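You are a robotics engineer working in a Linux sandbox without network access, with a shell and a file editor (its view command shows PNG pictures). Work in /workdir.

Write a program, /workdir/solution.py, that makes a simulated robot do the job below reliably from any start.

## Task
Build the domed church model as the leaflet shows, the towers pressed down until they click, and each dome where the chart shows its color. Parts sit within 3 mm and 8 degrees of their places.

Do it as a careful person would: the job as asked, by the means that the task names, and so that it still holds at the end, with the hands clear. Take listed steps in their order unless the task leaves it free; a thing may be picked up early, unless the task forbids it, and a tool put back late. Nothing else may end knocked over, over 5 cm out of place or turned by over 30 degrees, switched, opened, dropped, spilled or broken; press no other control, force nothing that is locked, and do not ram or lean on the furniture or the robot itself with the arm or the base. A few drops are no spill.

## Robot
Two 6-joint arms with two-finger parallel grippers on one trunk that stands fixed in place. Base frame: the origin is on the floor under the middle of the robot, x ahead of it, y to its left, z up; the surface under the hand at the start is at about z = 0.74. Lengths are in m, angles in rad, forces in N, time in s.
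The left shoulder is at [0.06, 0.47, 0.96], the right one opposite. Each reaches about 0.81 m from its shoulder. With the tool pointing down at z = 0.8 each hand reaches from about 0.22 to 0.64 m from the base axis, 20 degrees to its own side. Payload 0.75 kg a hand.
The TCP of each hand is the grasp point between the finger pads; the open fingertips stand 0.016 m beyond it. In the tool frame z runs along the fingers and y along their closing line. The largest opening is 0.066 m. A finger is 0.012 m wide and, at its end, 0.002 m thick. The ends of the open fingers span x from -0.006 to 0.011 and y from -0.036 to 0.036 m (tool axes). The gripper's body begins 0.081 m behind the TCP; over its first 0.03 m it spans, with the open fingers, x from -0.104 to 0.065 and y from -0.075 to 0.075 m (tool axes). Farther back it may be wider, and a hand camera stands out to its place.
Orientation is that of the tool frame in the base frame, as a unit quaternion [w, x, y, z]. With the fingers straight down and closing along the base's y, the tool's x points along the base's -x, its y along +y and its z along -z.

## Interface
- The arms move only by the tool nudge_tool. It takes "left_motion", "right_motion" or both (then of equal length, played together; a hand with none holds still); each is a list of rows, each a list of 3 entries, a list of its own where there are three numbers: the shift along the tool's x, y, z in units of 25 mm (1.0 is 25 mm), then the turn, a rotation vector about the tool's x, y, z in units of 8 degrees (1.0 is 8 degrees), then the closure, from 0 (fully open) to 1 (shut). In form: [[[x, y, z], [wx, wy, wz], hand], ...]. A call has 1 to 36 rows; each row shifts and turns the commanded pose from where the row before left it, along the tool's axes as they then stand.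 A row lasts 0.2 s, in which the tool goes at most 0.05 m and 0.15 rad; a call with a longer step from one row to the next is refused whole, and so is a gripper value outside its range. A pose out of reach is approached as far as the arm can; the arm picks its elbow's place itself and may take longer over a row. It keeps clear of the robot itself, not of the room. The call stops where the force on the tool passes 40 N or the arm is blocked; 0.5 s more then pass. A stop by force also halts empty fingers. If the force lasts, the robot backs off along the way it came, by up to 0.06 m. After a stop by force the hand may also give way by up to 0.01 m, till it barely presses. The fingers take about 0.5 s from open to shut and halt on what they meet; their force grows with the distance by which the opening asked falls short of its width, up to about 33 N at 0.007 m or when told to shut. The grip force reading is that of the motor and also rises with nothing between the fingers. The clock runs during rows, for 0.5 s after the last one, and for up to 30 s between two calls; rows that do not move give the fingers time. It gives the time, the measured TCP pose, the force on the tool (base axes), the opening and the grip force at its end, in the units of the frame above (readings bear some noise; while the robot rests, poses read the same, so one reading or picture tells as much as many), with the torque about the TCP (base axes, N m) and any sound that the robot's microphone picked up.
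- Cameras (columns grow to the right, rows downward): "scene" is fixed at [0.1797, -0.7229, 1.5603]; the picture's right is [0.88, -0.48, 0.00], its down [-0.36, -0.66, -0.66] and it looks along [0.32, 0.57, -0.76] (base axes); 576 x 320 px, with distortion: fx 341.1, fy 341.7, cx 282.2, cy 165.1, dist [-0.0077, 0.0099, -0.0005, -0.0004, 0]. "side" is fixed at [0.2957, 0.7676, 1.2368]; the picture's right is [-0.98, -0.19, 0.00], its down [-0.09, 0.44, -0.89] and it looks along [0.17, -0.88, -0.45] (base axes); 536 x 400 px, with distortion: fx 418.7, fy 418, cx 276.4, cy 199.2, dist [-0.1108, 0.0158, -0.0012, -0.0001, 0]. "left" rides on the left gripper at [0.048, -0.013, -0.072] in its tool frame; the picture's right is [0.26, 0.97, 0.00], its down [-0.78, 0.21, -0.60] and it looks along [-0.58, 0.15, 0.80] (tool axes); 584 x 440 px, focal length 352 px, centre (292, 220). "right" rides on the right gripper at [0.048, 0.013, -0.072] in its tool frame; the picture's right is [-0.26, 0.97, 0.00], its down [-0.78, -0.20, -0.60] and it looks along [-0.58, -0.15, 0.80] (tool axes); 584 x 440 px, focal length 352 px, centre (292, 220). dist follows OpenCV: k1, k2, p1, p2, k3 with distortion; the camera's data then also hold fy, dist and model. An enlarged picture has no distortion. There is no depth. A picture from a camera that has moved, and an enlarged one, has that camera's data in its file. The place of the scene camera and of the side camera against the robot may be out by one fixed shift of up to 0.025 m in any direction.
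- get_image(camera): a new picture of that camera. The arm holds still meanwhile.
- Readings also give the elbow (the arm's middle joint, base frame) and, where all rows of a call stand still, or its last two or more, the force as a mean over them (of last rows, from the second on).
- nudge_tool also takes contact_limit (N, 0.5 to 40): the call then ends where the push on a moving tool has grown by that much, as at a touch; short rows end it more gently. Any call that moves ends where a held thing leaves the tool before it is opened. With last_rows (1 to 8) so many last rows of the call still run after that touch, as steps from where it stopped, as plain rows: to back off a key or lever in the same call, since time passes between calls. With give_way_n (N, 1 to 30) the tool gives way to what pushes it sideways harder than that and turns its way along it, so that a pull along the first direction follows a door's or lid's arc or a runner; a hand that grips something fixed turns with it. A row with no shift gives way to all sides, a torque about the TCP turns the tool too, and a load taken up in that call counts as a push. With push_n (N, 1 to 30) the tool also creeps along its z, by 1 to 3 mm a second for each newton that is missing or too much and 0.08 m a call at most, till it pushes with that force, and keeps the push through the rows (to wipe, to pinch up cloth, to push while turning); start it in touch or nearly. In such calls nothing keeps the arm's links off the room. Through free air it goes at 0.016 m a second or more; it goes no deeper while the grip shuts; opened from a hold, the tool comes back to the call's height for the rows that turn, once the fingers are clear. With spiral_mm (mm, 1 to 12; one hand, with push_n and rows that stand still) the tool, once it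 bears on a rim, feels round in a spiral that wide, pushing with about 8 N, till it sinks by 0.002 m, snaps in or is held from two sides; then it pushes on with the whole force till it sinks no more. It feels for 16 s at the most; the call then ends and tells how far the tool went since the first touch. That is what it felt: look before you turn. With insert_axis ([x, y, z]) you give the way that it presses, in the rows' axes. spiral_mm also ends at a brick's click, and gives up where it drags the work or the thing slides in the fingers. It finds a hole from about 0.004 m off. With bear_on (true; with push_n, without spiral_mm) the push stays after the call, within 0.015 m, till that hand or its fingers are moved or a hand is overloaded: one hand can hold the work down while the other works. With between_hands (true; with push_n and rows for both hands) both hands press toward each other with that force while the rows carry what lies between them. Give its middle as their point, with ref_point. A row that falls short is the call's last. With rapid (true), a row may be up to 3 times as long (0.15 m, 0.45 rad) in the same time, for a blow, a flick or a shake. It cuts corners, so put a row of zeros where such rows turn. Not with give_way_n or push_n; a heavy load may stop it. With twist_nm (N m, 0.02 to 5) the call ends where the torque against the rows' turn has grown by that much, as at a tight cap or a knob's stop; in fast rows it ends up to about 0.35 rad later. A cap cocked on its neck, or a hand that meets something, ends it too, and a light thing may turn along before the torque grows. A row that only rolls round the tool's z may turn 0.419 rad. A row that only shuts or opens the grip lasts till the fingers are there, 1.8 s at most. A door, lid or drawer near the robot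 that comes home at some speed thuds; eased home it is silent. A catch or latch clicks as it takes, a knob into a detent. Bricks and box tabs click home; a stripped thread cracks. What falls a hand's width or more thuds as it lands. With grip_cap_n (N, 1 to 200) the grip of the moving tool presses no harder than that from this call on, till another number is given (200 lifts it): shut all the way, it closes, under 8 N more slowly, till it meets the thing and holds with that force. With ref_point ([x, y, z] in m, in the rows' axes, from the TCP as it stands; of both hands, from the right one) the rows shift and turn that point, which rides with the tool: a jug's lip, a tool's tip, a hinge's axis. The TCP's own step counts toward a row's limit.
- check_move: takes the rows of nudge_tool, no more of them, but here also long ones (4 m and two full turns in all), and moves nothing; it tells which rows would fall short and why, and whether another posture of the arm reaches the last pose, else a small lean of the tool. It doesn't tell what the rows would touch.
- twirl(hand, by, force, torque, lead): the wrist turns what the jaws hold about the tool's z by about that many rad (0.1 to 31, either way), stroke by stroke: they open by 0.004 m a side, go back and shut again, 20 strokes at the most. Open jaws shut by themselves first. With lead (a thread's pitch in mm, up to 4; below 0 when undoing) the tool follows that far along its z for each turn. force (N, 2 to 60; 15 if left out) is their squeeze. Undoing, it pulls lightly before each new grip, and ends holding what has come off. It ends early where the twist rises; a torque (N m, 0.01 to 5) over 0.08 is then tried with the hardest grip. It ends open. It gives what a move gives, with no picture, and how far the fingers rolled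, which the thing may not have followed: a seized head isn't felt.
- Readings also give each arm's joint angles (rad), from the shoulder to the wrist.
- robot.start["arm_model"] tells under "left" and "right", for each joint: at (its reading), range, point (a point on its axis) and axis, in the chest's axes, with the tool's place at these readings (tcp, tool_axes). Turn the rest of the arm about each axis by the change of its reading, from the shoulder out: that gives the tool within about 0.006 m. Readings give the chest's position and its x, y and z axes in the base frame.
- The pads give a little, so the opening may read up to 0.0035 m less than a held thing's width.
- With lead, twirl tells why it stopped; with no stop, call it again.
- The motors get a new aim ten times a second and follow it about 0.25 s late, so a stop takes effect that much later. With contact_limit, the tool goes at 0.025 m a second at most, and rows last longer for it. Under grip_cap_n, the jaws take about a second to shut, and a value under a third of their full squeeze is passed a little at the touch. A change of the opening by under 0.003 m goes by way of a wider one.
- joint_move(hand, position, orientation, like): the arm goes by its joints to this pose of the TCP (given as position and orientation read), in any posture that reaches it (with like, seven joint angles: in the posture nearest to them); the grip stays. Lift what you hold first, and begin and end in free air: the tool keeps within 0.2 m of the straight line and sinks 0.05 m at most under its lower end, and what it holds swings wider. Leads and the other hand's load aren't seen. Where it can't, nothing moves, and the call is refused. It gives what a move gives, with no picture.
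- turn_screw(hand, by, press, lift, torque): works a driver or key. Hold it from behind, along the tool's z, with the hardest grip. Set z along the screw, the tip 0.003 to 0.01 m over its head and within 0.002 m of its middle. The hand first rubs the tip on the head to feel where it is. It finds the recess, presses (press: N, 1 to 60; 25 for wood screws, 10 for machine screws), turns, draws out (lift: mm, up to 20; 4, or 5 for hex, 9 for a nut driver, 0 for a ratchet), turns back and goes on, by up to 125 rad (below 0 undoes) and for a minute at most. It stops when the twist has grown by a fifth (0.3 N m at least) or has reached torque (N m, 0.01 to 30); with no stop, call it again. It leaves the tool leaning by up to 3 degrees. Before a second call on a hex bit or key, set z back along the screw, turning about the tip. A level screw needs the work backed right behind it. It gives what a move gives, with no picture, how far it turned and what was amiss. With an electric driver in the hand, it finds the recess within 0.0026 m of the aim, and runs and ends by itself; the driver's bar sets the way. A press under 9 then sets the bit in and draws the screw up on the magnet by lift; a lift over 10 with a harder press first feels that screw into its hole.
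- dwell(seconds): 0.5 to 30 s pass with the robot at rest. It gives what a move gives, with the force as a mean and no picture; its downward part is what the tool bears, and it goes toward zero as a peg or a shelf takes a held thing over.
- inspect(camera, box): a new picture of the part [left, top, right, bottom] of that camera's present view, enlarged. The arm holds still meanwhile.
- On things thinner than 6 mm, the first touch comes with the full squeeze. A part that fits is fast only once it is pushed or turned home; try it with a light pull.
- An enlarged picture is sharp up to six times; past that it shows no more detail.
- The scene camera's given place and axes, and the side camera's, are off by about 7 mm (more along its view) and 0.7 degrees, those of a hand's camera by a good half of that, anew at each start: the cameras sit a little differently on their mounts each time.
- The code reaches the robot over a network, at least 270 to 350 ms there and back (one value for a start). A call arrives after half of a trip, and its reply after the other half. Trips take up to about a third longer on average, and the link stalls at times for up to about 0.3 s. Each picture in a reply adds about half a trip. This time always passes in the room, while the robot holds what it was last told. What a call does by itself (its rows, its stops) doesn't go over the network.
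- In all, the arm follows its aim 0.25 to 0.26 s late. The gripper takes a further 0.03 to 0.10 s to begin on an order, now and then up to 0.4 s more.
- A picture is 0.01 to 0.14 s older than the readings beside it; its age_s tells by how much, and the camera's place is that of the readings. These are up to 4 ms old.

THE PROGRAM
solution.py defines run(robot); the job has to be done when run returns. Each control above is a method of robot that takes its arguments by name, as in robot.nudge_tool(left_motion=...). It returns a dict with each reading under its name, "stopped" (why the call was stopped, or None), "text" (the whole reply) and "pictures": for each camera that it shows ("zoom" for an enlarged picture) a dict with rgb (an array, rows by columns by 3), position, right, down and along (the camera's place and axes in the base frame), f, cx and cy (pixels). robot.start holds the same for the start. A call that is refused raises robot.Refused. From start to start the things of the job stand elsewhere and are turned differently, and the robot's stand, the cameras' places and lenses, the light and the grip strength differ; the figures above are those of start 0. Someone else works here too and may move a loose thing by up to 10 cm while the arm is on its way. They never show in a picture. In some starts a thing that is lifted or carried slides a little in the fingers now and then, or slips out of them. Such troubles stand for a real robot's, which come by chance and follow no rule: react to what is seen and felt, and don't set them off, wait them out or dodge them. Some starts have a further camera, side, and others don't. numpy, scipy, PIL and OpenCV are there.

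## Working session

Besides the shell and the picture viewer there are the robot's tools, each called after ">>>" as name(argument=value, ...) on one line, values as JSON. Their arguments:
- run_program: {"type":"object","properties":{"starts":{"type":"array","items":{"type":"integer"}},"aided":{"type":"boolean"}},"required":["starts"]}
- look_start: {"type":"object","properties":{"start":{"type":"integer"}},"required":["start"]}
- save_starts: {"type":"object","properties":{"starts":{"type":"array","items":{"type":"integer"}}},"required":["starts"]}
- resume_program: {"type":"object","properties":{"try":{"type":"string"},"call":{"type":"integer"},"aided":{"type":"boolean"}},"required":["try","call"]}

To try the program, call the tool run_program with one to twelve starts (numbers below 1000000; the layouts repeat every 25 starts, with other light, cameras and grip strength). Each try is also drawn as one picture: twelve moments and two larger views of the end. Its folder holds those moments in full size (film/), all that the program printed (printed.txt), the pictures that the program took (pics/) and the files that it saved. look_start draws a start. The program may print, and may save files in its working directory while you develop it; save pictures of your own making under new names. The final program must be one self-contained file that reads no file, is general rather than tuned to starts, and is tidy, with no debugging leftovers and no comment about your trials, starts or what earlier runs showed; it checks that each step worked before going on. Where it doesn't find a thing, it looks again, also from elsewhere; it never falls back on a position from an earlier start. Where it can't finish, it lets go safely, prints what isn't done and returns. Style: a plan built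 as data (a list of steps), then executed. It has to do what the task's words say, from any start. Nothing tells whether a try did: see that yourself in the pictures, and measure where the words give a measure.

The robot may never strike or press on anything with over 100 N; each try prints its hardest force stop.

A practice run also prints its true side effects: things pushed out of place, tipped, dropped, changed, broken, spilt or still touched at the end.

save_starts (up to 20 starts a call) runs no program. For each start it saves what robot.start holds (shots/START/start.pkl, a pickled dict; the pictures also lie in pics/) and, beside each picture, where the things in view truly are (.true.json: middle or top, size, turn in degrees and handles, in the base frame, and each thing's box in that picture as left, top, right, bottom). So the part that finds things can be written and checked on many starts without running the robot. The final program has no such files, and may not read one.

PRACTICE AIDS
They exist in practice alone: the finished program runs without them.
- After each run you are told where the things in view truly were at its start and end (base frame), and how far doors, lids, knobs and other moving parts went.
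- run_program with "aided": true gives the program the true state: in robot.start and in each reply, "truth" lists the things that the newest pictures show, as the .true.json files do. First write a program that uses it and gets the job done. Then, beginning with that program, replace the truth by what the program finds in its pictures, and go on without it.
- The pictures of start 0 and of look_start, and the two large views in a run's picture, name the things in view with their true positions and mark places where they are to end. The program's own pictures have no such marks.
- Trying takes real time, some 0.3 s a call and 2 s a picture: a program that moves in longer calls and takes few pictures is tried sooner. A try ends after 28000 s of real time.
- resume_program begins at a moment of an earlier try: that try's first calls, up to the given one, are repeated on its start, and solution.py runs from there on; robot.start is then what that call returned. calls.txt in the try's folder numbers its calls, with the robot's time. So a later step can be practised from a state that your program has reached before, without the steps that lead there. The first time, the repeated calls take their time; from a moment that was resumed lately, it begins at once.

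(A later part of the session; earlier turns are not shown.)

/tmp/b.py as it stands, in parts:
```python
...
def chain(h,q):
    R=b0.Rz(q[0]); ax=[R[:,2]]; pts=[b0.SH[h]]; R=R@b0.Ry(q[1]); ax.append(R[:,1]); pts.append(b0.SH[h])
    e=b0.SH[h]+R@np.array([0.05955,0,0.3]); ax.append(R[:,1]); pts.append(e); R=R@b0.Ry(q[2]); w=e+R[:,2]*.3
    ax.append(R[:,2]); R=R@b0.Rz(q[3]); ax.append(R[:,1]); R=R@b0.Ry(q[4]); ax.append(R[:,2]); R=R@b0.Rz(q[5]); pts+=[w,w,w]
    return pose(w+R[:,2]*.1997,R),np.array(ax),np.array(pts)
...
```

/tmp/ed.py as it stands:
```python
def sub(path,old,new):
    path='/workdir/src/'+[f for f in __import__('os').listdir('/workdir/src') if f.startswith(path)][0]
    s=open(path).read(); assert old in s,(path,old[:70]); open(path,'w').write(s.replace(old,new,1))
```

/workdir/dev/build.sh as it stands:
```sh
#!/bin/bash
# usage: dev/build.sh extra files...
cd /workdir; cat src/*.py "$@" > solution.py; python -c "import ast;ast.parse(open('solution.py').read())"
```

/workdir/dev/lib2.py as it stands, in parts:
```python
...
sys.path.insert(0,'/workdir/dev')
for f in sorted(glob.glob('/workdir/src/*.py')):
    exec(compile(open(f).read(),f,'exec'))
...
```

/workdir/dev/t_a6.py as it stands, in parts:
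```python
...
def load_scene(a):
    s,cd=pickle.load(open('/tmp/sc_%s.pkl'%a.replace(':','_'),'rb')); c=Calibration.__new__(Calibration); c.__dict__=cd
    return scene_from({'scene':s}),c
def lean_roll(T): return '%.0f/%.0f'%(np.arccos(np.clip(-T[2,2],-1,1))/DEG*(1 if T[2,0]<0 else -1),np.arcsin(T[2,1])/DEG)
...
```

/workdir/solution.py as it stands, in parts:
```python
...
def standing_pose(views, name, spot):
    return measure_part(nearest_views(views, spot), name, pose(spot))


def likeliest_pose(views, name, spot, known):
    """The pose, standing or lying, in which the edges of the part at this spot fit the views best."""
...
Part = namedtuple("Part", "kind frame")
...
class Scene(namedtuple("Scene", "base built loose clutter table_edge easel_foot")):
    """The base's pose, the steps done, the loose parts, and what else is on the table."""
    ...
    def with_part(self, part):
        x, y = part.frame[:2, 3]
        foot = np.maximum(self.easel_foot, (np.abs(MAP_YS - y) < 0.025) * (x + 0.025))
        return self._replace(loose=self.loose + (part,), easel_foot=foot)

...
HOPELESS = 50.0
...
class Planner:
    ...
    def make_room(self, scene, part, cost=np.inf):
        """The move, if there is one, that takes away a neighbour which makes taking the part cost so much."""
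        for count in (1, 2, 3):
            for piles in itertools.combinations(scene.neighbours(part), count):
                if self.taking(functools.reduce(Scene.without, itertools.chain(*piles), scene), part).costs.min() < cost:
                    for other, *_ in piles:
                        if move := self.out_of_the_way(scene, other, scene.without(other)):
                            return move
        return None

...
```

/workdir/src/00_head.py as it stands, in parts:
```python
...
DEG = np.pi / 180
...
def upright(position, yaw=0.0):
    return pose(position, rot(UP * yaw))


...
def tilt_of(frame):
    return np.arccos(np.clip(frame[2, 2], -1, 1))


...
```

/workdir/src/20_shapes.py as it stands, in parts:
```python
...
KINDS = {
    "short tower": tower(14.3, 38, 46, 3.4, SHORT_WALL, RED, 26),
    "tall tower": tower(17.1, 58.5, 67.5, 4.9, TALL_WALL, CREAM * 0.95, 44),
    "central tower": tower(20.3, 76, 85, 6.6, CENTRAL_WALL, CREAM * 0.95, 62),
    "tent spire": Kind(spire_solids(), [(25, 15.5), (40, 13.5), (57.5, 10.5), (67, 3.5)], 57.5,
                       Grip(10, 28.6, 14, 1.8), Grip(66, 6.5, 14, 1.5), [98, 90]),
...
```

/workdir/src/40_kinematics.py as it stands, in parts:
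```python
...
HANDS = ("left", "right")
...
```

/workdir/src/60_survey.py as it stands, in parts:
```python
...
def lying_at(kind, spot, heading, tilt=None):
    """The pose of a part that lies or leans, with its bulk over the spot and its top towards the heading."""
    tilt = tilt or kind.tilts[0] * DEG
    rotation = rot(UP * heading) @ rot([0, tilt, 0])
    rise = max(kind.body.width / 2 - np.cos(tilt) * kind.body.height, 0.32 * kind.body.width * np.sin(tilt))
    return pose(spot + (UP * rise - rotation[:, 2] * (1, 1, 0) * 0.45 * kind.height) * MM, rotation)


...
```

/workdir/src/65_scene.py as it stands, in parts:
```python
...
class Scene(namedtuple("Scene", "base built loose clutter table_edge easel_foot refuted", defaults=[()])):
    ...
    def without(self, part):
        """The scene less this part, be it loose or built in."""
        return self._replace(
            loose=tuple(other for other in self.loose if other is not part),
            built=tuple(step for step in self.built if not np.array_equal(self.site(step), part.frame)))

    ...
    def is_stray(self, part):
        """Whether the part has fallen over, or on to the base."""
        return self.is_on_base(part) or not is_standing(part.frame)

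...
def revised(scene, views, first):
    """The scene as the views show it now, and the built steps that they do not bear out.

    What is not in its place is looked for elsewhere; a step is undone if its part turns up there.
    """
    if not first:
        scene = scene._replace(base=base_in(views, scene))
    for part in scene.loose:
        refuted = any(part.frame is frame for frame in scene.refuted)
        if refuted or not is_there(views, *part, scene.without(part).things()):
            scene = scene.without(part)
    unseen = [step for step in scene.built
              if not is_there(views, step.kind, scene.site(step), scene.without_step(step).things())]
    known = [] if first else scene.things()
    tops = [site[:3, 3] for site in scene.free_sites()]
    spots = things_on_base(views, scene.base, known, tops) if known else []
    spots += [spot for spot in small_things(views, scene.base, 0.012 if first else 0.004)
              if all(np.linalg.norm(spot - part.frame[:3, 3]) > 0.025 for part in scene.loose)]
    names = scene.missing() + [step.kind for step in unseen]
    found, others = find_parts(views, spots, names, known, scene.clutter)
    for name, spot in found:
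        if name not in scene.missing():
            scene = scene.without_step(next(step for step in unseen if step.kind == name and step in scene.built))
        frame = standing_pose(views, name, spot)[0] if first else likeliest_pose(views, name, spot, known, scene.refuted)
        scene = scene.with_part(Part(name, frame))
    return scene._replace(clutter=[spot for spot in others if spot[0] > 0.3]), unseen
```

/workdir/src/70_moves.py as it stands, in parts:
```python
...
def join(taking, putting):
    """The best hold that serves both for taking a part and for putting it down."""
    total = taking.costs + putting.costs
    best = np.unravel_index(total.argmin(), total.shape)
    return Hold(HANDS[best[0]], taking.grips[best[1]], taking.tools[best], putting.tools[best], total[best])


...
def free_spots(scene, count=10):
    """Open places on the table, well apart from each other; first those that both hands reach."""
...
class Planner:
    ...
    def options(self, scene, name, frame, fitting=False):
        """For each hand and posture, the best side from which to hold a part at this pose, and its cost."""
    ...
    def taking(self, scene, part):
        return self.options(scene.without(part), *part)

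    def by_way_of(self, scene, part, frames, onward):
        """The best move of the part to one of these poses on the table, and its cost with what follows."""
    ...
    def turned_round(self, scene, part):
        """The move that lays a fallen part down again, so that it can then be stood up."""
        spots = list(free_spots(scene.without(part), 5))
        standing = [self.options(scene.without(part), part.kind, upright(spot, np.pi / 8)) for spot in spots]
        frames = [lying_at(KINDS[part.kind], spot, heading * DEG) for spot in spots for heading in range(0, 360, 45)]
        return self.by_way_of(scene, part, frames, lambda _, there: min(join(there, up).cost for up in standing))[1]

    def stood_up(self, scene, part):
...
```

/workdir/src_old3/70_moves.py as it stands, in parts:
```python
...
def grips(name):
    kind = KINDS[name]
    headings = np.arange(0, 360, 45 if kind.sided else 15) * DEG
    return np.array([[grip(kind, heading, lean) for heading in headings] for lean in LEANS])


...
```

```bash
cd /workdir; cat src/50_arm.py src/40_kinematics.py; ls /tmp/sc_*
```

```text
# ---------------------------------------------------------------------------
# Moving an arm and looking through its camera
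# ---------------------------------------------------------------------------

FULL_OPENING = 0.066
SLACK = np.array([2.0, 14.0, 7.0, 4.0, 5.0, 3.0]) * 0.001  # half of each joint's dead band (rad)
STIFFNESS = np.array([70.0, 480.0, 240.0, 90.0, 90.0, 90.0])  # N m / rad


class Trouble(Exception):
    """A step has not gone as planned."""


class Misplaced(Trouble):
    """A part is not where it was thought to be."""


def pointing(heading, lean):
    """The fingers down, then leaning towards the heading; the camera is on the near side."""
    return rot(UP * heading) @ rot([0, -lean, 0]) @ FINGERS_DOWN


def azimuth(hand, point):
    return np.arctan2(*(point - SHOULDER[hand])[1::-1])


def eased(joints, step):
    """Points along a chain of joint vectors, at most `step` apart, slow at both ends."""
    joints = np.array(joints)
    gaps = np.abs(np.diff(joints, axis=0)) * (1, 1, 0.7, 0.4, 0.5, 0.3)
    along = np.r_[0, np.cumsum(np.linalg.norm(gaps, axis=1))]
    count = int(1.5 * along[-1] / step) + 1
    share = np.arange(1, count + 1) / count
    return np.array([np.interp(along[-1] * share ** 2 * (3 - 2 * share), along, angles)
                     for angles in joints.T]).T


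def table_colour(rgb, lens, frame, expected, widths):
    """The commonest colour near the expected one, where the table should be."""
    pixels = np.stack(np.meshgrid(*(np.arange(0, size, 4) for size in lens.size)), -1)
    rays = lens.rays(pixels) @ frame[:3, :3].T
    spots = frame[:3, 3] + rays * (TABLE_Z - frame[2, 3]) / np.minimum(rays[..., 2:], -1e-3)
    colours = rgb[::4, ::4][(np.abs(spots[..., :2] - (0.48, -0.05)) < (0.2, 0.6)).all(-1)] + 1.0
    colours = colours[colours[:, 1] > 0.55 * expected[1]]
    tints, tint = np.log(colours[:, ::2] / colours[:, 1:2]), np.log(expected[::2] / expected[1])
    for width in widths:
        alike = np.abs(tints - tint).max(1) < width
        if alike.sum() < 300:
            return expected
        tint = np.median(tints[alike], 0)
    return np.median(colours[alike], 0)


def lens_of(picture):
    height, width = picture["rgb"].shape[:2]
    return Lens(picture["f"], picture["cx"] - 0.5, picture["cy"] - 0.5, width, height)


class Arm:
    """One arm. Poses are those of the jaws in the room, as far as the calibration knows."""

    def __init__(self, robot, hand, calibration):
        self.robot, self.hand, self.calibration = robot, hand, calibration
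        self.reply, self.closure, self.heard = robot.start, 0.0, []
        picture = robot.start["pictures"][hand]
        self.white = table_colour(picture["rgb"], lens_of(picture), read_camera(picture),
                                  TABLE_RGB, (0.12, 0.07, 0.04, 0.03))
        self.take_aim_from_reading()

    def take_aim_from_reading(self):
        self.aim = read_tool(self.reply, self.hand)
        self.lead = np.array([0, 0.7, 0, 0, 0, 0]) * SLACK

    def lost_aim(self, bend=np.inf):
        """Whether the robot has dropped the aim, as it does with one that it cannot reach."""
        return (far_apart(self.aim, read_tool(self.reply, self.hand), 0.048, 7 * DEG)
                or np.abs(joints_for(self.hand, self.aim) - self.joints())[BENDING].max() > bend)

    def joints(self):
        return joints_for(self.hand, read_tool(self.reply, self.hand))

    def tool(self):
        return self.calibration.true_tool(self.hand, self.joints())

    def opening(self):
        return self.reply[self.hand + "_width"]

    def joints_for(self, tool):
        joints = self.calibration.joints_for(self.hand, self.calibration.within_reach(self.hand, tool))
        if leeway(joints) < -0.06:
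            raise Trouble("a pose is out of the arm's reach")
        return joints

    def rows_to(self, aim):
        """Rows that move the aim there, in the robot's own steps of 0.1 mm and 0.01 degrees."""
        twist = twist_between(self.aim, aim)
        count = int(max(np.linalg.norm(twist[:3]) / 0.047, np.linalg.norm(twist[3:]) / 0.145)) + 1
        for left in range(count, 0, -1):
            shift, turn = twist_between(self.aim, aim).reshape(2, 3) @ self.aim[:3, :3] / left
            shift, turn = shift.round(4), (turn / DEG).round(2)
            yield [(shift / 0.025).tolist(), (turn / 8).tolist(), self.closure]
            self.aim = self.aim @ pose(shift, rot(turn * DEG))

    def play(self, rows, rest, **options):
        rows = rows + [[[0, 0, 0], [0, 0, 0], self.closure]] * rest
        for first in range(0, len(rows), 36):
            self.reply = self.robot.nudge_tool(**{self.hand + "_motion": rows[first:first + 36]}, **options)
            self.heard += re.findall("[a-z]+", str(self.reply.get("heard", "")))
            if self.reply["stopped"]:
                self.take_aim_from_reading()
                raise Trouble(self.reply["stopped"])

    def turn_joints(self, steps, rest=1):
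        """Turns the joints by these steps, leading each by its dead band."""
        rows, aim = [], joints_for(self.hand, self.aim)
        for step in steps:
            lead = np.clip(self.lead + 4 * step, -SLACK, SLACK)
            aim = np.clip(aim + step + lead - self.lead,
                          np.minimum(aim, JOINT_LOW - 0.06), np.maximum(aim, JOINT_HIGH + 0.025))
            self.lead = lead
            rows += self.rows_to(forward(self.hand, aim)[0])
        self.play(rows, rest)

    def follow(self, path, step=0.07):
        """Goes through a chain of joint vectors."""
        for attempt in range(3):
            if attempt or self.lost_aim(0.06):
                self.take_aim_from_reading()
            here = self.joints()
            self.turn_joints(np.diff([here, *eased([here, *path], step)], axis=0), rest=2)
            path = path[-1:]
            if not far_apart(forward(self.hand, path[0])[0], read_tool(self.reply, self.hand), 0.03, 6 * DEG):
                return
        raise Trouble("the arm does not get where it is sent")

    def slide(self, target, step=0.02):
        """Goes straight to the pose."""
        here = self.tool()
        twist = twist_between(here, target)
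        count = int(np.linalg.norm(twist[:3]) / 0.01) + 1
        self.follow([self.joints_for(nudged(here, twist * (k + 1) / count)) for k in range(count)], step)

    def descend(self, point, goal, beyond):
        """Steers a point of the tool down to the goal, and `beyond` it unless the hand bears on something.

        The joints stick and slip, so it goes in small steps, each with a small correction.
        """
        axes, friction = rot(UP * azimuth(self.hand, goal)), 1.0
        careful = 2.4 * np.linalg.norm((goal - SHOULDER[self.hand])[:2]) ** 2 / STIFFNESS[1]
        for _ in range(90):
            out, across, height = (carry(self.tool(), point) - goal) @ axes
            push = self.reply[self.hand + "_ft_force"][2]
            if height > 3 * MM:
                friction = np.clip(push, friction, 6)
            if height < -beyond or push > friction + 3.5:
                return
            if self.lost_aim():
                break
            step = np.array([0.3 * out, 0.7 * across * (abs(across) > 0.35 * MM), 2 * MM])
            if height < 3 * MM:
                step[2] = min(step[2], careful)
            if height < -MM:
                step[:2] = 0
            elif np.hypot(out, across) > 0.9 * MM + abs(height) / 4:
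                step[2] /= 3
            self.play(list(self.rows_to(within_length(self.hand, shifted(self.aim, -axes @ step)))), 1)
        raise Trouble("the hand does not get down")

    def trail(self):
        """How far the aims lie from the readings, and the lead, with the joints at ease."""
        return joints_for(self.hand, self.aim) - self.joints() - 0.4 * self.lead, 0.6 * self.lead

    def press(self, force):
        """Bears down on what the hand touches with so many newtons more."""
        self.turn_joints([-force * self.calibration.jacobian(self.hand, self.joints())[2] / STIFFNESS / 3] * 3, 2)

    def relax(self, trail):
        """Takes the load off again: the aims trail as they did in free air."""
        aim, (gap, self.lead) = joints_for(self.hand, self.aim), trail
        path = np.linspace(aim, self.joints() + gap, 4)[1:]
        self.play([row for joints in path for row in self.rows_to(forward(self.hand, joints)[0])], 1)

    def clicked(self):
        """Whether a part has been heard to snap home, and not to pop out again."""
        return [sound for sound in self.heard if sound in ("snap", "pop")][-1:] == ["snap"]

    def set_opening(self, opening, rest=4):
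        self.closure = float(np.clip(1 - opening / FULL_OPENING, 0, 1))
        self.play([], rest)

    def view_of(self, picture):
        mount, lens = self.calibration.mount[self.hand], lens_of(picture)
        white = table_colour(picture["rgb"], lens, self.tool() @ mount, self.white, (0.03,))
        fingers = finger_solids(self.opening()), inverse(mount)
        view = View((picture["rgb"] / white).astype(np.float32), lens, self.tool() @ mount, [fingers])
        view.hand, view.joints, view.bare = self.hand, self.joints(), bare_table(view)
        return view

    def look(self):
        return self.view_of(self.robot.get_image(camera=self.hand)["pictures"][self.hand])


# ---------------------------------------------------------------------------
# The arms' geometry, and what the pictures tell about their hidden errors
# ---------------------------------------------------------------------------

HANDS = ("left", "right")
SIDE = {"left": 1, "right": -1}
SHOULDER = {hand: np.array([0.06, 0.47 * SIDE[hand], 0.96]) for hand in HANDS}
UPPER_ARM = np.array([0.05955, 0.0, 0.3])
FOREARM, WRIST_TO_TCP, ARM_LENGTH = 0.3, 0.1997, 0.598
JOINT_AXES = np.array([[0, 0, 1], [0, 1, 0], [0, 1, 0], [0, 0, 1], [0, 1, 0], [0, 0, 1]], float)
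JOINT_LOW = np.array([-3.0, -1.7, 0.6, -2.9, 0.12, -2.95])
JOINT_HIGH = np.array([3.0, 1.185, 2.75, 2.9, 2.1, 2.95])
BENDING = [1, 2, 4]  # the joints that bend, not twist, the arm
FINGERS_DOWN = np.diag([-1.0, 1.0, -1.0])


def forward(hand, joints):
    """The tool's pose, and each joint's axis and a point on it."""
    rotation, point, axes, points = np.eye(3), SHOULDER[hand], [], []
    links = (None, UPPER_ARM, UP * FOREARM, None, None, UP * WRIST_TO_TCP)
    for axis, angle, link in zip(JOINT_AXES, joints, links):
        axes.append(rotation @ axis)
        points.append(point)
        rotation = rotation @ rot(axis * angle)
        if link is not None:
            point = point + rotation @ link
    return pose(point, rotation), np.array(axes), np.array(points)


def shoulder_to_wrist(hand, tools):
    return tools[..., :3, 3] - tools[..., :3, 2] * WRIST_TO_TCP - SHOULDER[hand]


def within_length(hand, tool):
    """The pose, leaned just enough to bring the wrist within the arm's length."""
    wrist = shoulder_to_wrist(hand, tool)
    excess, axis = max(np.linalg.norm(wrist) - ARM_LENGTH, 0), np.cross(tool[:3, 2], unit(wrist))
    return nudged(tool, np.r_[0, 0, 0, axis * excess / (WRIST_TO_TCP * (axis @ axis + 0.01))])


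def joints_for(hand, tools):
    """The joint angles (elbow up) for tool poses; beyond the arm's length the elbow is straight."""
    x, y, z = shoulder_to_wrist(hand, tools).T
    upper, crook = np.linalg.norm(UPPER_ARM), np.arctan2(UPPER_ARM[0], UPPER_ARM[2])
    cosine = np.clip((x * x + y * y + z * z - upper ** 2 - FOREARM ** 2) / (2 * upper * FOREARM), -1, 1)
    bend, waist = np.arccos(cosine), np.arctan2(y, x)
    rise = np.arctan2(np.hypot(x, y), z) - np.arctan2(FOREARM * np.sin(bend), upper + FOREARM * cosine)
    axes = np.stack([arm_direction(waist, rise + bend + np.pi / 2),
                     arm_direction(waist + np.pi / 2, 0 * waist + np.pi / 2),
                     arm_direction(waist, rise + bend)], -2)
    rest = axes @ tools[..., :3, :3]
    return np.stack([waist, rise - crook, bend + crook, np.arctan2(rest[..., 1, 2], rest[..., 0, 2]),
                     np.arccos(np.clip(rest[..., 2, 2], -1, 1)),
                     np.arctan2(rest[..., 2, 1], -rest[..., 2, 0])], -1)


def arm_direction(waist, pitch):
    return np.stack([np.cos(waist) * np.sin(pitch), np.sin(waist) * np.sin(pitch), np.cos(pitch)], -1)


def leeway(joints, which=slice(6)):
    """How far the joints are from their limits (rad); negative out of reach."""
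    return np.minimum(joints - JOINT_LOW, JOINT_HIGH - joints)[..., which].min(-1)


def read_joints(reply, hand):
    signs = np.array([-SIDE[hand], 1, 1, -SIDE[hand], 1, -SIDE[hand]])
    return np.delete(reply[hand + "_joint angles"], 2) * signs


def read_tool(reply, hand):
    w, x, y, z = reply[hand + "_orientation"]
    return pose(reply[hand + "_position"], Rotation.from_quat([x, y, z, w]).as_matrix())


def read_camera(picture):
    axes = np.array([picture["right"], picture["down"], picture["along"]]).T
    return pose(picture["position"], Rotation.from_matrix(axes).as_matrix())


def lever(offset):
    """Takes a twist about one point to the same twist about a point `offset` away."""
    result = np.eye(6)
    result[:3, 3:] = np.cross(offset, np.eye(3))
    return result


def turned_axes(rotation):
    return np.kron(np.eye(2), rotation)


Sighting = namedtuple("Sighting", "hand joints fit stand")


class Calibration:
    """Each arm's joint offsets, camera mount and footing, fitted to sightings of things.

    The things stand upright on the table; their poses (stands) are fitted along.
    """

    def __init__(self, start):
        self.mount = {hand: inverse(read_tool(start, hand)) @ read_camera(start["pictures"][hand])
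                      for hand in HANDS}
        self.jaws = {hand: np.eye(4) for hand in HANDS}
        self.mount_prior = {hand: (self.mount[hand], spread(5 * MM, 0.5 * DEG)) for hand in HANDS}
        self.offsets = {hand: np.zeros(6) for hand in HANDS}
        self.footing = {hand: pose(SHOULDER[hand]) for hand in HANDS}
        self.sightings, self.stands = [], []
        self.covariance = None

    def root(self, hand):
        return self.footing[hand] @ pose(-SHOULDER[hand])

    def true_tool(self, hand, joints):
        return self.root(hand) @ forward(hand, joints + self.offsets[hand])[0] @ self.jaws[hand]

    def camera(self, hand, joints):
        return self.true_tool(hand, joints) @ self.mount[hand]

    def jacobian(self, hand, joints):
        """The tool's twist for each joint's turn."""
        tool, axes, points = forward(hand, joints + self.offsets[hand])
        return np.c_[np.cross(axes, tool[:3, 3] - points), axes].T

    def joints_for(self, hand, tools):
        """The joint readings at which the tool truly has these poses."""
        tools = inverse(self.root(hand)) @ tools @ inverse(self.jaws[hand])
        return joints_for(hand, tools) - self.offsets[hand]

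    def within_reach(self, hand, tool, inward=0.0):
        """The pose, drawn towards the shoulder by at least `inward`, and as far as the arm needs."""
        direction = unit((SHOULDER[hand] - tool[:3, 3]) * (1, 1, 0))
        tools = np.tile(tool, (120, 1, 1))
        tools[:, :3, 3] += np.outer(inward + 0.002 * np.arange(120), direction)
        return tools[np.argmax(leeway(self.joints_for(hand, tools), BENDING) >= 0)]

    def add(self, stand, fits):
        """Takes in one thing's (view, fit) pairs."""
        for view, fit in fits:
            spin = wrap(yaw_of(stand) - yaw_of(view.frame @ fit.frame))
            if len(self.stands):
                axis = fit.frame[:3, 2]
                fit = fit._replace(frame=fit.frame @ upright(np.zeros(3), spin),
                                   covariance=fit.covariance + np.outer(*[np.r_[0, 0, 0, axis]] * 2))
            self.sightings.append(Sighting(view.hand, view.joints, fit, len(self.stands)))
        self.stands.append(stand)

    def linearised(self, sighting):
        """A sighting's misfit, and how the unknowns change it."""
        hand, stand = sighting.hand, self.stands[sighting.stand]
        tool = self.true_tool(hand, sighting.joints)
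        camera, spot = tool @ self.mount[hand], stand[:3, 3]
        _, axes, points = forward(hand, sighting.joints + self.offsets[hand])
        rows = np.zeros((6, 6 + len(self.stands), 6))
        first = 3 * HANDS.index(hand)
        rows[:, first] = -np.c_[np.cross(axes, spot - points), axes].T
        rows[:, first + 1] = -lever(spot - camera[:3, 3]) @ turned_axes(tool[:3, :3])
        rows[:, first + 2] = -lever(spot - SHOULDER[hand])
        rows[:, 6 + sighting.stand] = np.eye(6)
        misfit = twist_between(inverse(camera) @ stand, sighting.fit.frame)
        return misfit, turned_axes(camera[:3, :3].T) @ rows.reshape(6, -1)

    def priors(self):
        """(covariance, pull) for each block of six unknowns."""
        for hand in HANDS:
            mount, covariance = self.mount_prior[hand]
            yield np.diag([0.025, 0.012, 0.012, 0.04, 0.04, 0.03]) ** 2, -self.offsets[hand]
            yield covariance, twist_between(self.mount[hand], mount)
            yield (spread(2 * MM, [0.004, 0.004, 0.0001]),
                   twist_between(self.footing[hand], pose(SHOULDER[hand])))
        for stand in self.stands:
            level = upright(np.r_[stand[:2, 3], TABLE_Z], yaw_of(stand))
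            yield spread([1, 1, 0.2 * MM], [0.0005, 0.0005, 1]), twist_between(stand, level)

    def solve(self, rounds=3):
        for _ in range(rounds):
            blocks = [(np.linalg.inv(covariance), pull) for covariance, pull in self.priors()]
            total = block_diag(*[information for information, _ in blocks])
            pull = np.concatenate([information @ pull for information, pull in blocks])
            for sighting in self.sightings:
                misfit, rows = self.linearised(sighting)
                weight = np.linalg.inv(sighting.fit.covariance + spread(0.3 * MM, 0.08 * DEG))
                weight /= np.sqrt(1 + misfit @ weight @ misfit / 12)
                total += rows.T @ weight @ rows
                pull += rows.T @ weight @ misfit
            self.covariance = np.linalg.inv(total)
            steps = (self.covariance @ pull).reshape(-1, 6)
            for hand, (offsets, mount, footing) in zip(HANDS, steps[:6].reshape(2, 3, 6)):
                self.offsets[hand] = self.offsets[hand] + offsets
                self.mount[hand] = nudged(self.mount[hand], mount)
                self.footing[hand] = nudged(self.footing[hand], footing)
            self.stands = [nudged(stand, step) for stand, step in zip(self.stands, steps[6:])]


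/tmp/sc_039_start11_105.pkl
/tmp/sc_039_start3_139.pkl
/tmp/sc_040_start37_59.pkl
/tmp/sc_040_start49_33.pkl
/tmp/sc_041_start14_122.pkl
/tmp/sc_041_start1_159.pkl
/tmp/sc_041_start2_161.pkl
/tmp/sc_041_start34_144.pkl
/tmp/sc_041_start42_114.pkl
/tmp/sc_041_start45_165.pkl
/tmp/sc_041_start47_154.pkl
/tmp/sc_041_start48_121.pkl
/tmp/sc_041_start48_157.pkl
/tmp/sc_041_start6_151.pkl
/tmp/sc_041_start8_100.pkl
/tmp/sc_043_start49_150.pkl
/tmp/sc_043_start50_209.pkl
/tmp/sc_043_start50_63.pkl
/tmp/sc_043_start54_134.pkl
/tmp/sc_043_start54_50.pkl
/tmp/sc_043_start62_162.pkl
/tmp/sc_043_start63_110.pkl
/tmp/sc_043_start70_82.pkl
/tmp/sc_043_start71_119.pkl
/tmp/sc_043_start71_143.pkl
/tmp/sc_syn_13.pkl
/tmp/sc_syn_38.pkl
/tmp/sc_syn_63.pkl
```

```bash
cd /workdir; cp -r src src_old7; python - <<'E'
exec(open('/tmp/ed.py').read())
sub('70','''        spots = list(free_spots(scene.without(part), 5))
        standing = [self.options(scene.without(part), part.kind, upright(spot, np.pi / 8)) for spot in spots]
        frames = [lying_at(KINDS[part.kind], spot, heading * DEG) for spot in spots for heading in range(0, 360, 45)]
        return self.by_way_of(scene, part, frames, lambda _, there: min(join(there, up).cost for up in standing))[1]
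''','''        kind, spots = KINDS[part.kind], list(free_spots(scene.without(part), 5))
        standing = [self.options(scene.without(part), part.kind, upright(spot, np.pi / 8)) for spot in spots]

        def standing_up(_, there):
            return min(join(there, up).cost for up in standing)

        layings = ([lying_at(kind, spot, heading * DEG, tilt * DEG) for spot in spots for heading in range(0, 360, 45)]
                   for tilt in kind.tilts)
        return next(filter(None, (self.by_way_of(scene, part, frames, standing_up)[1] for frames in layings)), None)
''')
E
dev/build.sh dev/trace.py; (timeout 550 python dev/t_a6.py s043_start62:162 2>&1 | tail -5) & (timeout 550 python dev/t_a6.py s043_start71:143 2>&1 | tail -5); wait
```

```text
s043_start62:162 moves 0 11s (worst 0) TROUBLE no grip stands the red dome on the table
s043_start71:143 moves 21 70s (worst 10) short(built)>T r 15/0 gaps 14,11 c1.0; tall (built)>T r -5/0 gaps 20,14 c0.5; teal (lying)>L r -8/0 gaps 6,5 c3.0; teal (lying)>T l -42/0 gaps 5,13 c2.5; teal >T l -0/0 gaps 14,14 c0.2; pink >T l -0/0 gaps 14,14 c0.3; red d>T l -0/0 gaps 16,16 c0.1; tent  r 15/0 gaps 5,5 c2.9
```

```bash
cd /workdir; cat > /tmp/t62.py <<'E'
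import sys; sys.argv=['x']
exec(open('/workdir/dev/t_a6.py').read())
sc,c=load_scene('043_start62:162'); P=Planner(c)
part=[p for p in sc.loose if sc.is_stray(p)][0]
print(part.kind,part.frame.round(3), tilt_of(part.frame)/DEG)
tk=P.taking(sc,part)
idx=np.argwhere(np.isfinite(tk.costs))
for h,i in idx: print(HANDS[h],i,tk.grips[i].width,lean_roll(tk.tools[h,i]),lean_roll(part.frame@tk.tools[h,i]),tk.costs[h,i].round(1))
kind=KINDS[part.kind]; spots=list(free_spots(sc.without(part),5)); print(np.round(spots,3))
standing=[P.options(sc.without(part),part.kind,upright(s,np.pi/8)) for s in spots]
for tilt in kind.tilts:
  for s in spots[:2]:
    for hd in range(0,360,45):
        F=lying_at(kind,s,hd*DEG,tilt*DEG); th=P.options(sc.without(part),part.kind,F)
        print(tilt,s.round(2),hd,round(join(tk,th).cost,1),round(min(join(th,u).cost for u in standing),1))
E
python /tmp/t62.py 2>&1 | tail -60
```

```text
red dome [[-0.383 -0.58   0.719  0.643]
 [-0.272  0.815  0.512 -0.238]
 [-0.883  0.    -0.469  0.769]
 [ 0.     0.     0.     1.   ]] 118.00000000000001
right 24 36.2 140/0 22/0 2.1
right 25 36.2 155/0 38/13 3.1
right 50 36.2 139/-12 23/6 1.9
right 51 36.2 152/-12 38/6 1.7
right 76 36.2 139/12 23/-6 1.5
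[[ 0.3   0.06  0.74]
 [ 0.34  0.06  0.74]
 [ 0.3   0.02  0.74]
 [ 0.3  -0.04  0.74]
 [ 0.3   0.1   0.74]]
77 [0.3  0.06 0.74] 0 inf 1.7
77 [0.3  0.06 0.74] 45 inf 1.9
77 [0.3  0.06 0.74] 90 inf 1.7
77 [0.3  0.06 0.74] 135 inf 2.0
77 [0.3  0.06 0.74] 180 inf 3.1
77 [0.3  0.06 0.74] 225 inf 2.3
77 [0.3  0.06 0.74] 270 inf 1.7
77 [0.3  0.06 0.74] 315 inf 2.9
77 [0.34 0.06 0.74] 0 inf 1.9
77 [0.34 0.06 0.74] 45 inf 1.9
77 [0.34 0.06 0.74] 90 inf 1.7
77 [0.34 0.06 0.74] 135 inf 1.7
77 [0.34 0.06 0.74] 180 inf 1.8
77 [0.34 0.06 0.74] 225 inf 1.9
77 [0.34 0.06 0.74] 270 inf 1.9
77 [0.34 0.06 0.74] 315 inf 3.9
118 [0.3  0.06 0.74] 0 3.1 inf
118 [0.3  0.06 0.74] 45 2.8 inf
118 [0.3  0.06 0.74] 90 2.9 inf
118 [0.3  0.06 0.74] 135 3.1 inf
118 [0.3  0.06 0.74] 180 4.0 inf
118 [0.3  0.06 0.74] 225 inf inf
118 [0.3  0.06 0.74] 270 inf inf
118 [0.3  0.06 0.74] 315 4.2 inf
118 [0.34 0.06 0.74] 0 3.2 inf
118 [0.34 0.06 0.74] 45 2.8 inf
118 [0.34 0.06 0.74] 90 2.9 inf
118 [0.34 0.06 0.74] 135 3.1 inf
118 [0.34 0.06 0.74] 180 inf inf
118 [0.34 0.06 0.74] 225 inf inf
118 [0.34 0.06 0.74] 270 inf inf
118 [0.34 0.06 0.74] 315 inf inf
```

```bash
cd /workdir; python - <<'E'
exec(open('/tmp/ed.py').read())
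sub('70','''
        def standing_up(_, there):
            return min(join(there, up).cost for up in standing)

        layings = ([lying_at(kind, spot, heading * DEG, tilt * DEG) for spot in spots for heading in range(0, 360, 45)]
                   for tilt in kind.tilts)
        return next(filter(None, (self.by_way_of(scene, part, frames, standing_up)[1] for frames in layings)), None)
''','''        frames = [lying_at(kind, spot, heading * DEG, tilt * DEG)
                  for tilt in kind.tilts for spot in spots for heading in range(0, 360, 45)]
        return self.by_way_of(
            scene, part, frames, lambda _, there: min([HOPELESS] + [join(there, up).cost for up in standing]))[1]
''')
E
dev/build.sh dev/trace.py; (timeout 550 python dev/t_a6.py s043_start62:162 s043_start71:119 2>&1 | tail -5) & (timeout 550 python dev/t_syn.py 0 4 2>&1 | tail -12); wait
```

```text
s043_start62:162 moves 11 44s (worst 10) red d(lying)>L r 22/0 gaps 4,9 c2.8; red d(lying)>L r -8/0 gaps 10,9 c1.5; red d(lying)>T l 42/0 gaps 9,15 c1.7; blue >T l -0/0 gaps 16,16 c0.3
s043_start71:119 moves 19 78s (worst 12) tall (built)>T r -0/0 gaps 16,40 c0.1; centr(built)>T r 15/0 gaps 15,33 c0.6; teal (lying)>L TIP r 15/-15 gaps 2,12 c7.4; teal (lying)>T l -27/0 gaps 5,13 c2.4; teal >T l -0/0 gaps 14,14 c0.2; pink >T l -0/0 gaps 14,14 c0.3; red d>T l -0/0 gaps 16,16 c0.1; tent  r 15/0 gaps 5,5 c2.9
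25 layouts
   moved pink dome [483. 334.] [397. 370.] at 11
0 043_start60 moves 27 84s (worst 8) blue >T TIP r 45/0 gaps 8,44 c4.7; tent  r 10/0 gaps 6,6 c2.5
   moved blue dome [ 451. -340.] [ 407. -343.] at 16
1 043_start63 moves 24 74s (worst 8) short>T TIP r 45/0 gaps 20,21 c3.8; tent  r 10/0 gaps 6,6 c2.5
   moved tall tower [ 317. -440.] [ 391. -466.] at 11
2 043_start70 moves 26 66s (worst 6) short r 50/0 gaps 13,14 c5.3; yello r 50/0 gaps 13,10 c4.7; tent  r 25/0 gaps 5,5 c3.7
   moved blue dome [496. 175.] [479. 119.] at 19
3 043_start49 moves 26 72s (worst 9) yello>T TIP r 45/0 gaps 8,25 c5.0; yello r 40/0 gaps 12,11 c3.5; orang>T TIP l 55/0 gaps 17,28 c4.4; tent  r 15/0 gaps 5,5 c3.1
```

```bash
cd /workdir; cat src/10_solids.py src/30_vision.py; awk 'length>120{print FILENAME": "FNR": "length}' src/*.py
```

```text
# ---------------------------------------------------------------------------
# Solids that can be drawn by casting rays (sizes in mm)
# ---------------------------------------------------------------------------

class Block:
    """A convex solid: the hull of its corners."""

    def __init__(self, corners, paint):
        self.corners = np.array(corners, float)
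        self.paint = paint
        planes = np.unique(ConvexHull(self.corners).equations.round(5), axis=0)
        self.normals, self.offsets = planes[:, :3].astype(np.float32), planes[:, 3]

    def hit(self, origin, rays):
        slope = self.normals @ rays.T.astype(np.float32)
        slope[slope == 0] = 1e-9
        reach = -(self.normals @ origin + self.offsets).astype(np.float32)[:, None] / slope
        entering = np.where(slope < 0, reach, -np.inf)
        depth = entering.max(0)
        met = np.flatnonzero((depth > 0) & (depth < np.where(slope > 0, reach, np.inf).min(0)))
        return met, depth[met], self.normals[entering[:, met].argmax(0)]


class Turned:
    """A solid turned about an upright axis, from its outline of (z, radius) points."""

    def __init__(self, outline, paint, at=(0, 0)):
        z, radius = np.array(outline, float).T
        z, radius = np.r_[z[0] - 0.02, z, z[-1] + 0.02], np.r_[0, radius, 0]
        self.low, self.high = z[:-1, None], z[1:, None]
        self.slope = (np.diff(radius) / np.diff(z))[:, None]
        self.waist = radius[:-1, None] - self.slope * self.low
        self.at, self.paint, self.smooth = np.r_[at, 0.0], paint, len(outline) > 5
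        self.corners = self.at + np.vstack([ring(radius.max(), z[0]), ring(radius.max(), z[-1])])

    def hit(self, origin, rays):
        x, y, z = origin - self.at
        level = rays[:, 0] ** 2 + rays[:, 1] ** 2
        radius, growth = self.waist + self.slope * z, self.slope * rays[:, 2]
        a = level - growth ** 2
        b = x * rays[:, 0] + y * rays[:, 1] - radius * growth
        square = b * b - a * (x * x + y * y - radius ** 2)
        reach = (-b - np.sqrt(np.abs(square))) / np.where(a == 0, 1e-12, a)
        height = z + reach * rays[:, 2]
        reach[(square < 0) | (height < self.low) | (height > self.high) | (reach < 0)] = np.inf
        depth = reach.min(0)
        met = np.flatnonzero(np.isfinite(depth))
        outward = np.array([x, y]) + depth[met, None] * rays[met, :2]
        outward /= np.linalg.norm(outward, axis=1, keepdims=True) + 1e-9
        slope = self.slope[reach[:, met].argmin(0), 0]
        if self.smooth:
            slope = np.interp(z + depth[met] * rays[met, 2], (self.low + self.high)[1:-1, 0] / 2,
                              self.slope[1:-1, 0])
        normals = np.c_[outward, -slope]
        return met, depth[met], normals / np.linalg.norm(normals, axis=1, keepdims=True)


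def ring(apothem, z):
    """The corners of an octagon whose flats face along the axes."""
    angle = (np.arange(8) + 0.5) * np.pi / 4
    radius = apothem / np.cos(np.pi / 8)
    return np.c_[radius * np.cos(angle), radius * np.sin(angle), np.full(8, z)]


def octagon(levels, paint):
    return Block(np.vstack([ring(apothem, z) for z, apothem in levels]), paint)


def box(xs, ys, zs, paint):
    return Block(list(itertools.product(xs, ys, zs)), paint)


def peg(radius, foot, top, at=(0, 0)):
    return Turned([(foot, radius), (top - 0.9, radius), (top, radius - 0.8)], CREAM, at)


def across_flat(points):
    """How far points lie sideways from the middle of their eighth of the circle."""
    angle = wrap(np.arctan2(points[:, 1], points[:, 0]), np.pi / 4)
    return np.hypot(points[:, 0], points[:, 1]) * np.sin(angle)


def wall(ground, trim, half_width, frame, windows, bands=(), across=across_flat):
    """A paint with framed, arched windows (sill, top) and bands (foot, top) of trim."""
    def paint(points):
        side, z = np.abs(across(points)), points[:, 2]
        colour = np.tile(ground, (len(points), 1))
        for foot, top in bands:
            colour[(z > foot) & (z < top)] = trim
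        for sill, top in windows:
            outside = np.hypot(side, np.maximum(z - top + half_width, 0)) - half_width
            colour[(outside < frame) & (z > sill - frame * 0.6)] = trim
            colour[(outside < 0) & (z > sill)] = DARK
        return colour
    return paint


# ---------------------------------------------------------------------------
# Drawing things into a camera's view, and fitting them to its picture
# ---------------------------------------------------------------------------

Drawing = namedtuple("Drawing", "colour owner depth")
Edges = namedtuple("Edges", "points normals profiles owner")
Fit = namedtuple("Fit", "frame covariance score seen")

CHANNELS = np.array([[0.22, 0.26, 0.12], [0.7, -0.7, 0], [0.3, 0.3, -0.6]], np.float32)
PROFILE = 3


class Lens:
    """A pinhole camera; pixel centres have whole coordinates."""

    def __init__(self, f, cx, cy, width, height):
        self.f, self.centre, self.size = f, np.array([cx, cy]), np.array([width, height])

    def project(self, points):
        points = np.asarray(points)
        return points[..., :2] / np.maximum(points[..., 2:], 1e-4) * self.f + self.centre

    def rays(self, pixels):
        flat = (np.asarray(pixels, float) - self.centre) / self.f
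        return np.concatenate([flat, np.ones(flat.shape[:-1] + (1,))], -1)

    def window(self, points, margin=0):
        """The part of the picture (low and high corner) that holds these points."""
        if points[:, 2].max() < 0.01:
            return np.zeros(2, int), np.zeros(2, int)
        pixels = self.project(points)
        low = np.clip(np.floor(pixels.min(0)) - margin, 0, self.size)
        high = np.clip(np.ceil(pixels.max(0)) + 1 + margin, 0, self.size)
        return low.astype(int), high.astype(int)

    def cropped(self, low, high):
        return Lens(self.f, *(self.centre - low), *(high - low))

    def reduced(self, factor):
        return Lens(self.f / factor, *((self.centre + 0.5) / factor - 0.5), *(self.size // factor))


def draw(lens, things, up):
    """Draws (solids, frame) pairs, placed in the camera's axes, in front of the table."""
    width, height = lens.size
    colour = np.ones((height, width, 3), np.float32)
    owner = np.full((height, width), -1)
    depth = np.full((height, width), np.inf)
    all_rays = lens.rays(np.stack(np.meshgrid(np.arange(width), np.arange(height)), -1))
    for index, (solids, frame) in enumerate(things):
        origin, light = inverse(frame)[:3, 3] / MM, up @ frame[:3, :3]
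        for solid in solids:
            low, high = lens.window(carry(frame, solid.corners * MM))
            if (high <= low).any():
                continue
            rays = all_rays[low[1]:high[1], low[0]:high[0]].reshape(-1, 3) @ frame[:3, :3]
            met, reach, normals = solid.hit(origin, rays)
            rows, columns = np.divmod(met, high[0] - low[0])
            nearer = reach * MM < depth[rows + low[1], columns + low[0]]
            pixels = rows[nearer] + low[1], columns[nearer] + low[0]
            paint = solid.paint
            if callable(paint):
                paint = paint(origin + reach[nearer, None] * rays[met[nearer]])
            colour[pixels] = paint * (0.7 + 0.3 * normals[nearer] @ light)[:, None]
            owner[pixels], depth[pixels] = index, reach[nearer] * MM
    return Drawing(colour, owner, depth)


def features(colour, blur):
    return cv2.GaussianBlur(colour, (0, 0), blur) @ CHANNELS.T


def profiles(image, pixels, normals, reach):
    """The image's slope along lines across edges, `reach` pixels to either side."""
    steps = np.arange(-reach - 1, reach + 2)[None, :, None]
    where = (pixels[:, None] + steps * normals[:, None]).astype(np.float32)
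    values = cv2.remap(image, where, None, cv2.INTER_LINEAR, borderMode=cv2.BORDER_REPLICATE)
    return values[:, 2:] - values[:, :-2]


def find_edges(lens, drawing, wanted, most=900):
    """Points on the drawn edges that belong to the wanted things."""
    image = features(drawing.colour, 1.0)
    dx, dy = (cv2.Scharr(image, -1, *order) / 32 for order in ((1, 0), (0, 1)))
    xx, xy, yy = (cv2.GaussianBlur((a * b).sum(2), (0, 0), 0.8)
                  for a, b in ((dx, dx), (dx, dy), (dy, dy)))
    strength = np.sqrt((dx * dx + dy * dy).sum(2))
    straight = np.hypot(xx - yy, 2 * xy) > 0.7 * (xx + yy)
    rows, columns = np.nonzero((strength > 0.022) & straight)
    angle = 0.5 * np.arctan2(2 * xy[rows, columns], (xx - yy)[rows, columns])
    normals, pixels = np.c_[np.cos(angle), np.sin(angle)], np.c_[columns, rows]
    keep = ((pixels >= 3) & (pixels < lens.size - 3)).all(1)
    normals, pixels = normals[keep], pixels[keep]

    def beside(values, step):
        x, y = np.rint(pixels + step * normals).astype(int).T
        return values[y, x]

    depths = np.array([beside(drawing.depth, step) for step in (0, -1.4, 1.4)])
    owners = np.array([beside(drawing.owner, step) for step in (0, -1.4, 1.4)])
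    front = np.where(depths[0] < depths.min(0) * 1.03, 0, depths.argmin(0)), np.arange(len(pixels))
    ridge = beside(strength, 0) >= np.maximum(beside(strength, -1), beside(strength, 1))
    keep = np.flatnonzero(ridge & np.isin(owners[front], wanted))
    if len(keep) > most:
        keep = np.random.default_rng(0).choice(keep, most, replace=False)
    if len(keep) < 8:
        return None
    points = lens.rays(pixels[keep]) * depths[front][keep, None]
    shapes = profiles(image, pixels[keep], normals[keep], PROFILE)
    return Edges(points, normals[keep], shapes, owners[front][keep])


def match_edges(lens, image, edges, reach):
    """For each edge, the three likeliest shifts across it, with their likeness."""
    pixels = lens.project(edges.points)
    seen = profiles(image, pixels, edges.normals, PROFILE + reach + 1)
    seen = np.lib.stride_tricks.sliding_window_view(seen, 2 * PROFILE + 1, axis=1)
    product = np.einsum("nkcs,nsc->nk", seen, edges.profiles)
    own, other = (edges.profiles ** 2).sum((1, 2))[:, None], (seen ** 2).sum((2, 3))
    likeness = product / np.sqrt(own * (other + 0.08 * own))
    before, middle, after = likeness[:, :-2], likeness[:, 1:-1], likeness[:, 2:]
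    peaks = np.where((middle >= before) & (middle > after), middle, 0)
    best = np.argsort(-peaks, axis=1)[:, :3]
    before, middle, after = (np.take_along_axis(product[:, k:], best, 1) for k in range(3))
    fraction = np.clip(0.5 * (after - before) / np.maximum(2 * middle - before - after, 1e-6), -1, 1)
    return best - reach + fraction, np.take_along_axis(peaks, best, 1)


def edge_jacobian(lens, edges, pivot):
    """How far each edge moves across itself under a twist about the pivot."""
    points, normals = edges.points, edges.normals
    pull = np.c_[normals, -(normals * points[:, :2]).sum(1) / points[:, 2]] * lens.f / points[:, 2:]
    return np.c_[pull, np.cross(points - pivot, pull)]


def settle_edges(jacobian, shifts, likeness, noise, information, expected, reach):
    """The twist that lays most edges on a match, by ever narrower weighting."""
    twist, trust = np.zeros(len(expected)), np.clip((likeness - 0.45) / 0.45, 0, 1) ** 2
    for width in np.r_[np.geomspace(reach * 0.7, 0.9, 7), 0.9, 0.9]:
        closeness = trust * np.exp(-0.5 * ((shifts - (jacobian @ twist)[:, None]) / width) ** 2)
        share = closeness / (closeness.sum(1, keepdims=True) + 0.3)
        weight = jacobian.T / noise ** 2
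        total = (weight * share.sum(1)) @ jacobian + information
        twist = np.linalg.solve(total, weight @ (share * shifts).sum(1) + information @ expected)
    return twist, total, closeness.max(1)


class View:
    """A picture, coloured so that the table is white, with the camera's supposed pose."""

    def __init__(self, colour, lens, frame, foreground=()):
        self.colour, self.lens, self.frame = colour, lens, frame
        self.foreground = list(foreground)
        self.levels, self.depth = {}, None

    def in_axes(self, things):
        """Things placed in the room, in the camera's axes."""
        return [(solids, inverse(self.frame) @ place) for solids, place in things]

    def expect(self, things):
        """Draws these things and the fingers; from now on they block the view."""
        drawing = draw(self.lens.reduced(2), self.in_axes(things) + self.foreground, self.frame[2, :3])
        self.depth = cv2.resize(cv2.erode(np.float32(drawing.depth), np.ones((5, 5))), tuple(self.lens.size),
                                interpolation=cv2.INTER_NEAREST)
        return drawing

    def sample(self, image, points, beyond=2.0):
        """The image's values at a grid of points in the room, and where the view is free to so far beyond them."""
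        if self.depth is None:
            self.expect([])
        points = carry(inverse(self.frame), points)
        pixels = self.lens.project(points).astype(np.float32)
        depth = cv2.remap(self.depth, pixels, None, cv2.INTER_NEAREST)
        return cv2.remap(image, pixels, None, cv2.INTER_LINEAR), depth > np.maximum(points[..., 2] + beyond, 0)

    def level(self, factor):
        if factor not in self.levels:
            lens = self.lens.reduced(factor)
            width, height = lens.size * factor
            small = cv2.resize(self.colour[:height, :width], tuple(lens.size),
                               interpolation=cv2.INTER_AREA)
            self.levels[factor] = lens, features(small, 0.8)
        return self.levels[factor]

    def sketch(self, factor, movers, others, margin):
        """Draws the things (in the camera's axes) around the movers; gives lens, corner, drawing."""
        lens = self.level(factor)[0]
        corners = np.vstack([carry(frame, solid.corners * MM)
                             for solids, frame in movers for solid in solids])
        low, high = lens.window(corners, margin)
        if (high - low < 2 * margin).any():
            return None
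        lens = lens.cropped(low, high)
        return lens, low, draw(lens, movers + others + self.foreground, self.frame[2, :3])

    def fit(self, group, frame, covariance, others=(), levels=(4, 2, 1), reach=6, start=None):
        """Fits the pose of a rigid group of things; all is in the camera's axes."""
        prior, information = frame, np.linalg.inv(covariance)
        frame = prior if start is None else start
        result = Fit(frame, covariance, 0.0, 0)
        for factor in levels:
            movers = [(solids, frame @ place) for solids, place in group]
            sketch = self.sketch(factor, movers, list(others), 8)
            edges = sketch and find_edges(sketch[0], sketch[2], range(len(group)))
            if not edges:
                continue
            lens, image = self.level(factor)
            shifts, likeness = match_edges(lens, image, edges, reach)
            noise = np.hypot(0.4, 0.2 * MM * lens.f / edges.points[:, 2])
            twist, total, matched = settle_edges(
                edge_jacobian(lens, edges, frame[:3, 3]), shifts, likeness,
                noise * np.sqrt(max(1, len(noise) / 60)), information,
                twist_between(frame, prior), reach)
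            frame = nudged(frame, twist)
            result = Fit(frame, np.linalg.inv(total), matched.mean(), len(matched))
        return result


src/65_scene.py: 166: 121
src/70_moves.py: 202: 121
```

```bash
cd /workdir; python - <<'E'
exec(open('/tmp/ed.py').read())
sub('65','''        frame = standing_pose(views, name, spot)[0] if first else likeliest_pose(views, name, spot, known, scene.refuted)
        scene = scene.with_part(Part(name, frame))
''','''        frame = (standing_pose(views, name, spot)[0] if first
                 else likeliest_pose(views, name, spot, known, scene.refuted))
        scene = scene.with_part(Part(name, frame))
''')
sub('70','''                if self.taking(functools.reduce(Scene.without, itertools.chain(*piles), scene), part).costs.min() < cost:
''','''                cleared = functools.reduce(Scene.without, itertools.chain(*piles), scene)
                if self.taking(cleared, part).costs.min() < cost:
''')
import glob
for f in sorted(glob.glob('/workdir/src/*.py')):
    s=open(f).read().rstrip('\n')+'\n'
    if not f.endswith('80_build.py'): s+='\n\n'
    open(f,'w').write(s)
E
dev/build.sh; python -m pyflakes solution.py 2>&1 | head; python -m pycodestyle --max-line-length=120 solution.py 2>&1 | head; awk 'length>120' solution.py | wc -l; grep -n -B3 -A1 '^# -----' solution.py | grep -v '^--$' | head -60; dev/build.sh dev/trace.py; cat dev/stat.py | head -40
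```

```text
python3.13: No module named pyflakes
python3.13: No module named pycodestyle
0
31-ORANGE, GOLD = np.array([[1.2, 0.68, 0.38], [1.0, 0.8, 0.3]])
32-
33-
34:# ---------------------------------------------------------------------------
35-# Poses (4 x 4 matrices)
36:# ---------------------------------------------------------------------------
37-
101-    return np.diag(np.r_[np.broadcast_to(shift, 3), np.broadcast_to(turn, 3)] ** 2.0)
102-
103-
104:# ---------------------------------------------------------------------------
105-# Solids that can be drawn by casting rays (sizes in mm)
106:# ---------------------------------------------------------------------------
107-
198-    return paint
199-
200-
201:# ---------------------------------------------------------------------------
202-# The kit (sizes in mm; colours relative to the table's)
203:# ---------------------------------------------------------------------------
204-
334-}
335-
336-
337:# ---------------------------------------------------------------------------
338-# Drawing things into a camera's view, and fitting them to its picture
339:# ---------------------------------------------------------------------------
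340-
552-        return result
553-
554-
555:# ---------------------------------------------------------------------------
556-# The arms' geometry, and what the pictures tell about their hidden errors
557:# ---------------------------------------------------------------------------
558-
746-            self.stands = [nudged(stand, step) for stand, step in zip(self.stands, steps[6:])]
747-
748-
749:# ---------------------------------------------------------------------------
750-# Moving an arm and looking through its camera
751:# ---------------------------------------------------------------------------
752-
948-        return self.view_of(self.robot.get_image(camera=self.hand)["pictures"][self.hand])
949-
950-
951:# ---------------------------------------------------------------------------
952-# Finding the base, and calibrating the arms on it
953:# ---------------------------------------------------------------------------
954-
1235-    return max(map(rated, guesses), key=lambda rating: rating[0])[1]
1236-
1237-
1238:# ---------------------------------------------------------------------------
1239-# The plan, and what stands where
1240:# ---------------------------------------------------------------------------
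1241-
1406-    return scene._replace(clutter=[spot for spot in others if spot[0] > 0.3]), unseen
1407-
1408-
1409:# ---------------------------------------------------------------------------
import sys,glob,re,collections,numpy as np
R=sys.argv[1]; T=collections.defaultdict(list); M=collections.defaultdict(list); P=collections.defaultdict(list)
cls=lambda k:'small' if k.split()[0] in('pink','purple','teal','yellow') else 'large' if k.split()[0] in('red','blue','green','orange') else k.split()[0]
for f in sorted(glob.glob(f'/workdir/runs/{R}_start*/trace.txt')):
    cur=None
    for l in open(f):
        m=re.match(r'\s*\d+ (PICK|MOUNT|SET DOWN|STOCK|TROUBLE) ?([a-z]+ ?[a-z]*)?',l)
        if m:
            cur=None
            if m[1]=='MOUNT': cur=[0]; T[cls(m[2])].append(cur); k=cls(m[2])
            if m[1]=='PICK': cur=[0]; P[cls(m[2])].append(cur)
        elif 'descend' in l and cur: cur[0]+=1
        m=re.search(r'mounted s(\S+) u(\S+) \[(.*)\] tilt (\S+)',l)
        if m: M[k].append([float(m[1]),float(m[2]),*map(float,m[3].split()),float(m[4])])
for k in T:
    a=np.array(M[k]); print(k,'tries',sorted(collections.Counter(t[0] for t in T[k]).items()),'| picks',sorted(collections.Counter(t[0] for t in P[k]).items()))
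    if len(a): print('     mounted: s min %.2f u max %.2f xy max %.1f z %.1f..%.1f (med %.1f) tilt med %.1f max %.1f'%(a[:,0].min(),a[:,1].max(),np.hypot(a[:,2],a[:,3]).max(),a[:,4].min(),a[:,4].max(),np.median(a[:,4]),np.median(a[:,5]),a[:,5].max()))
```

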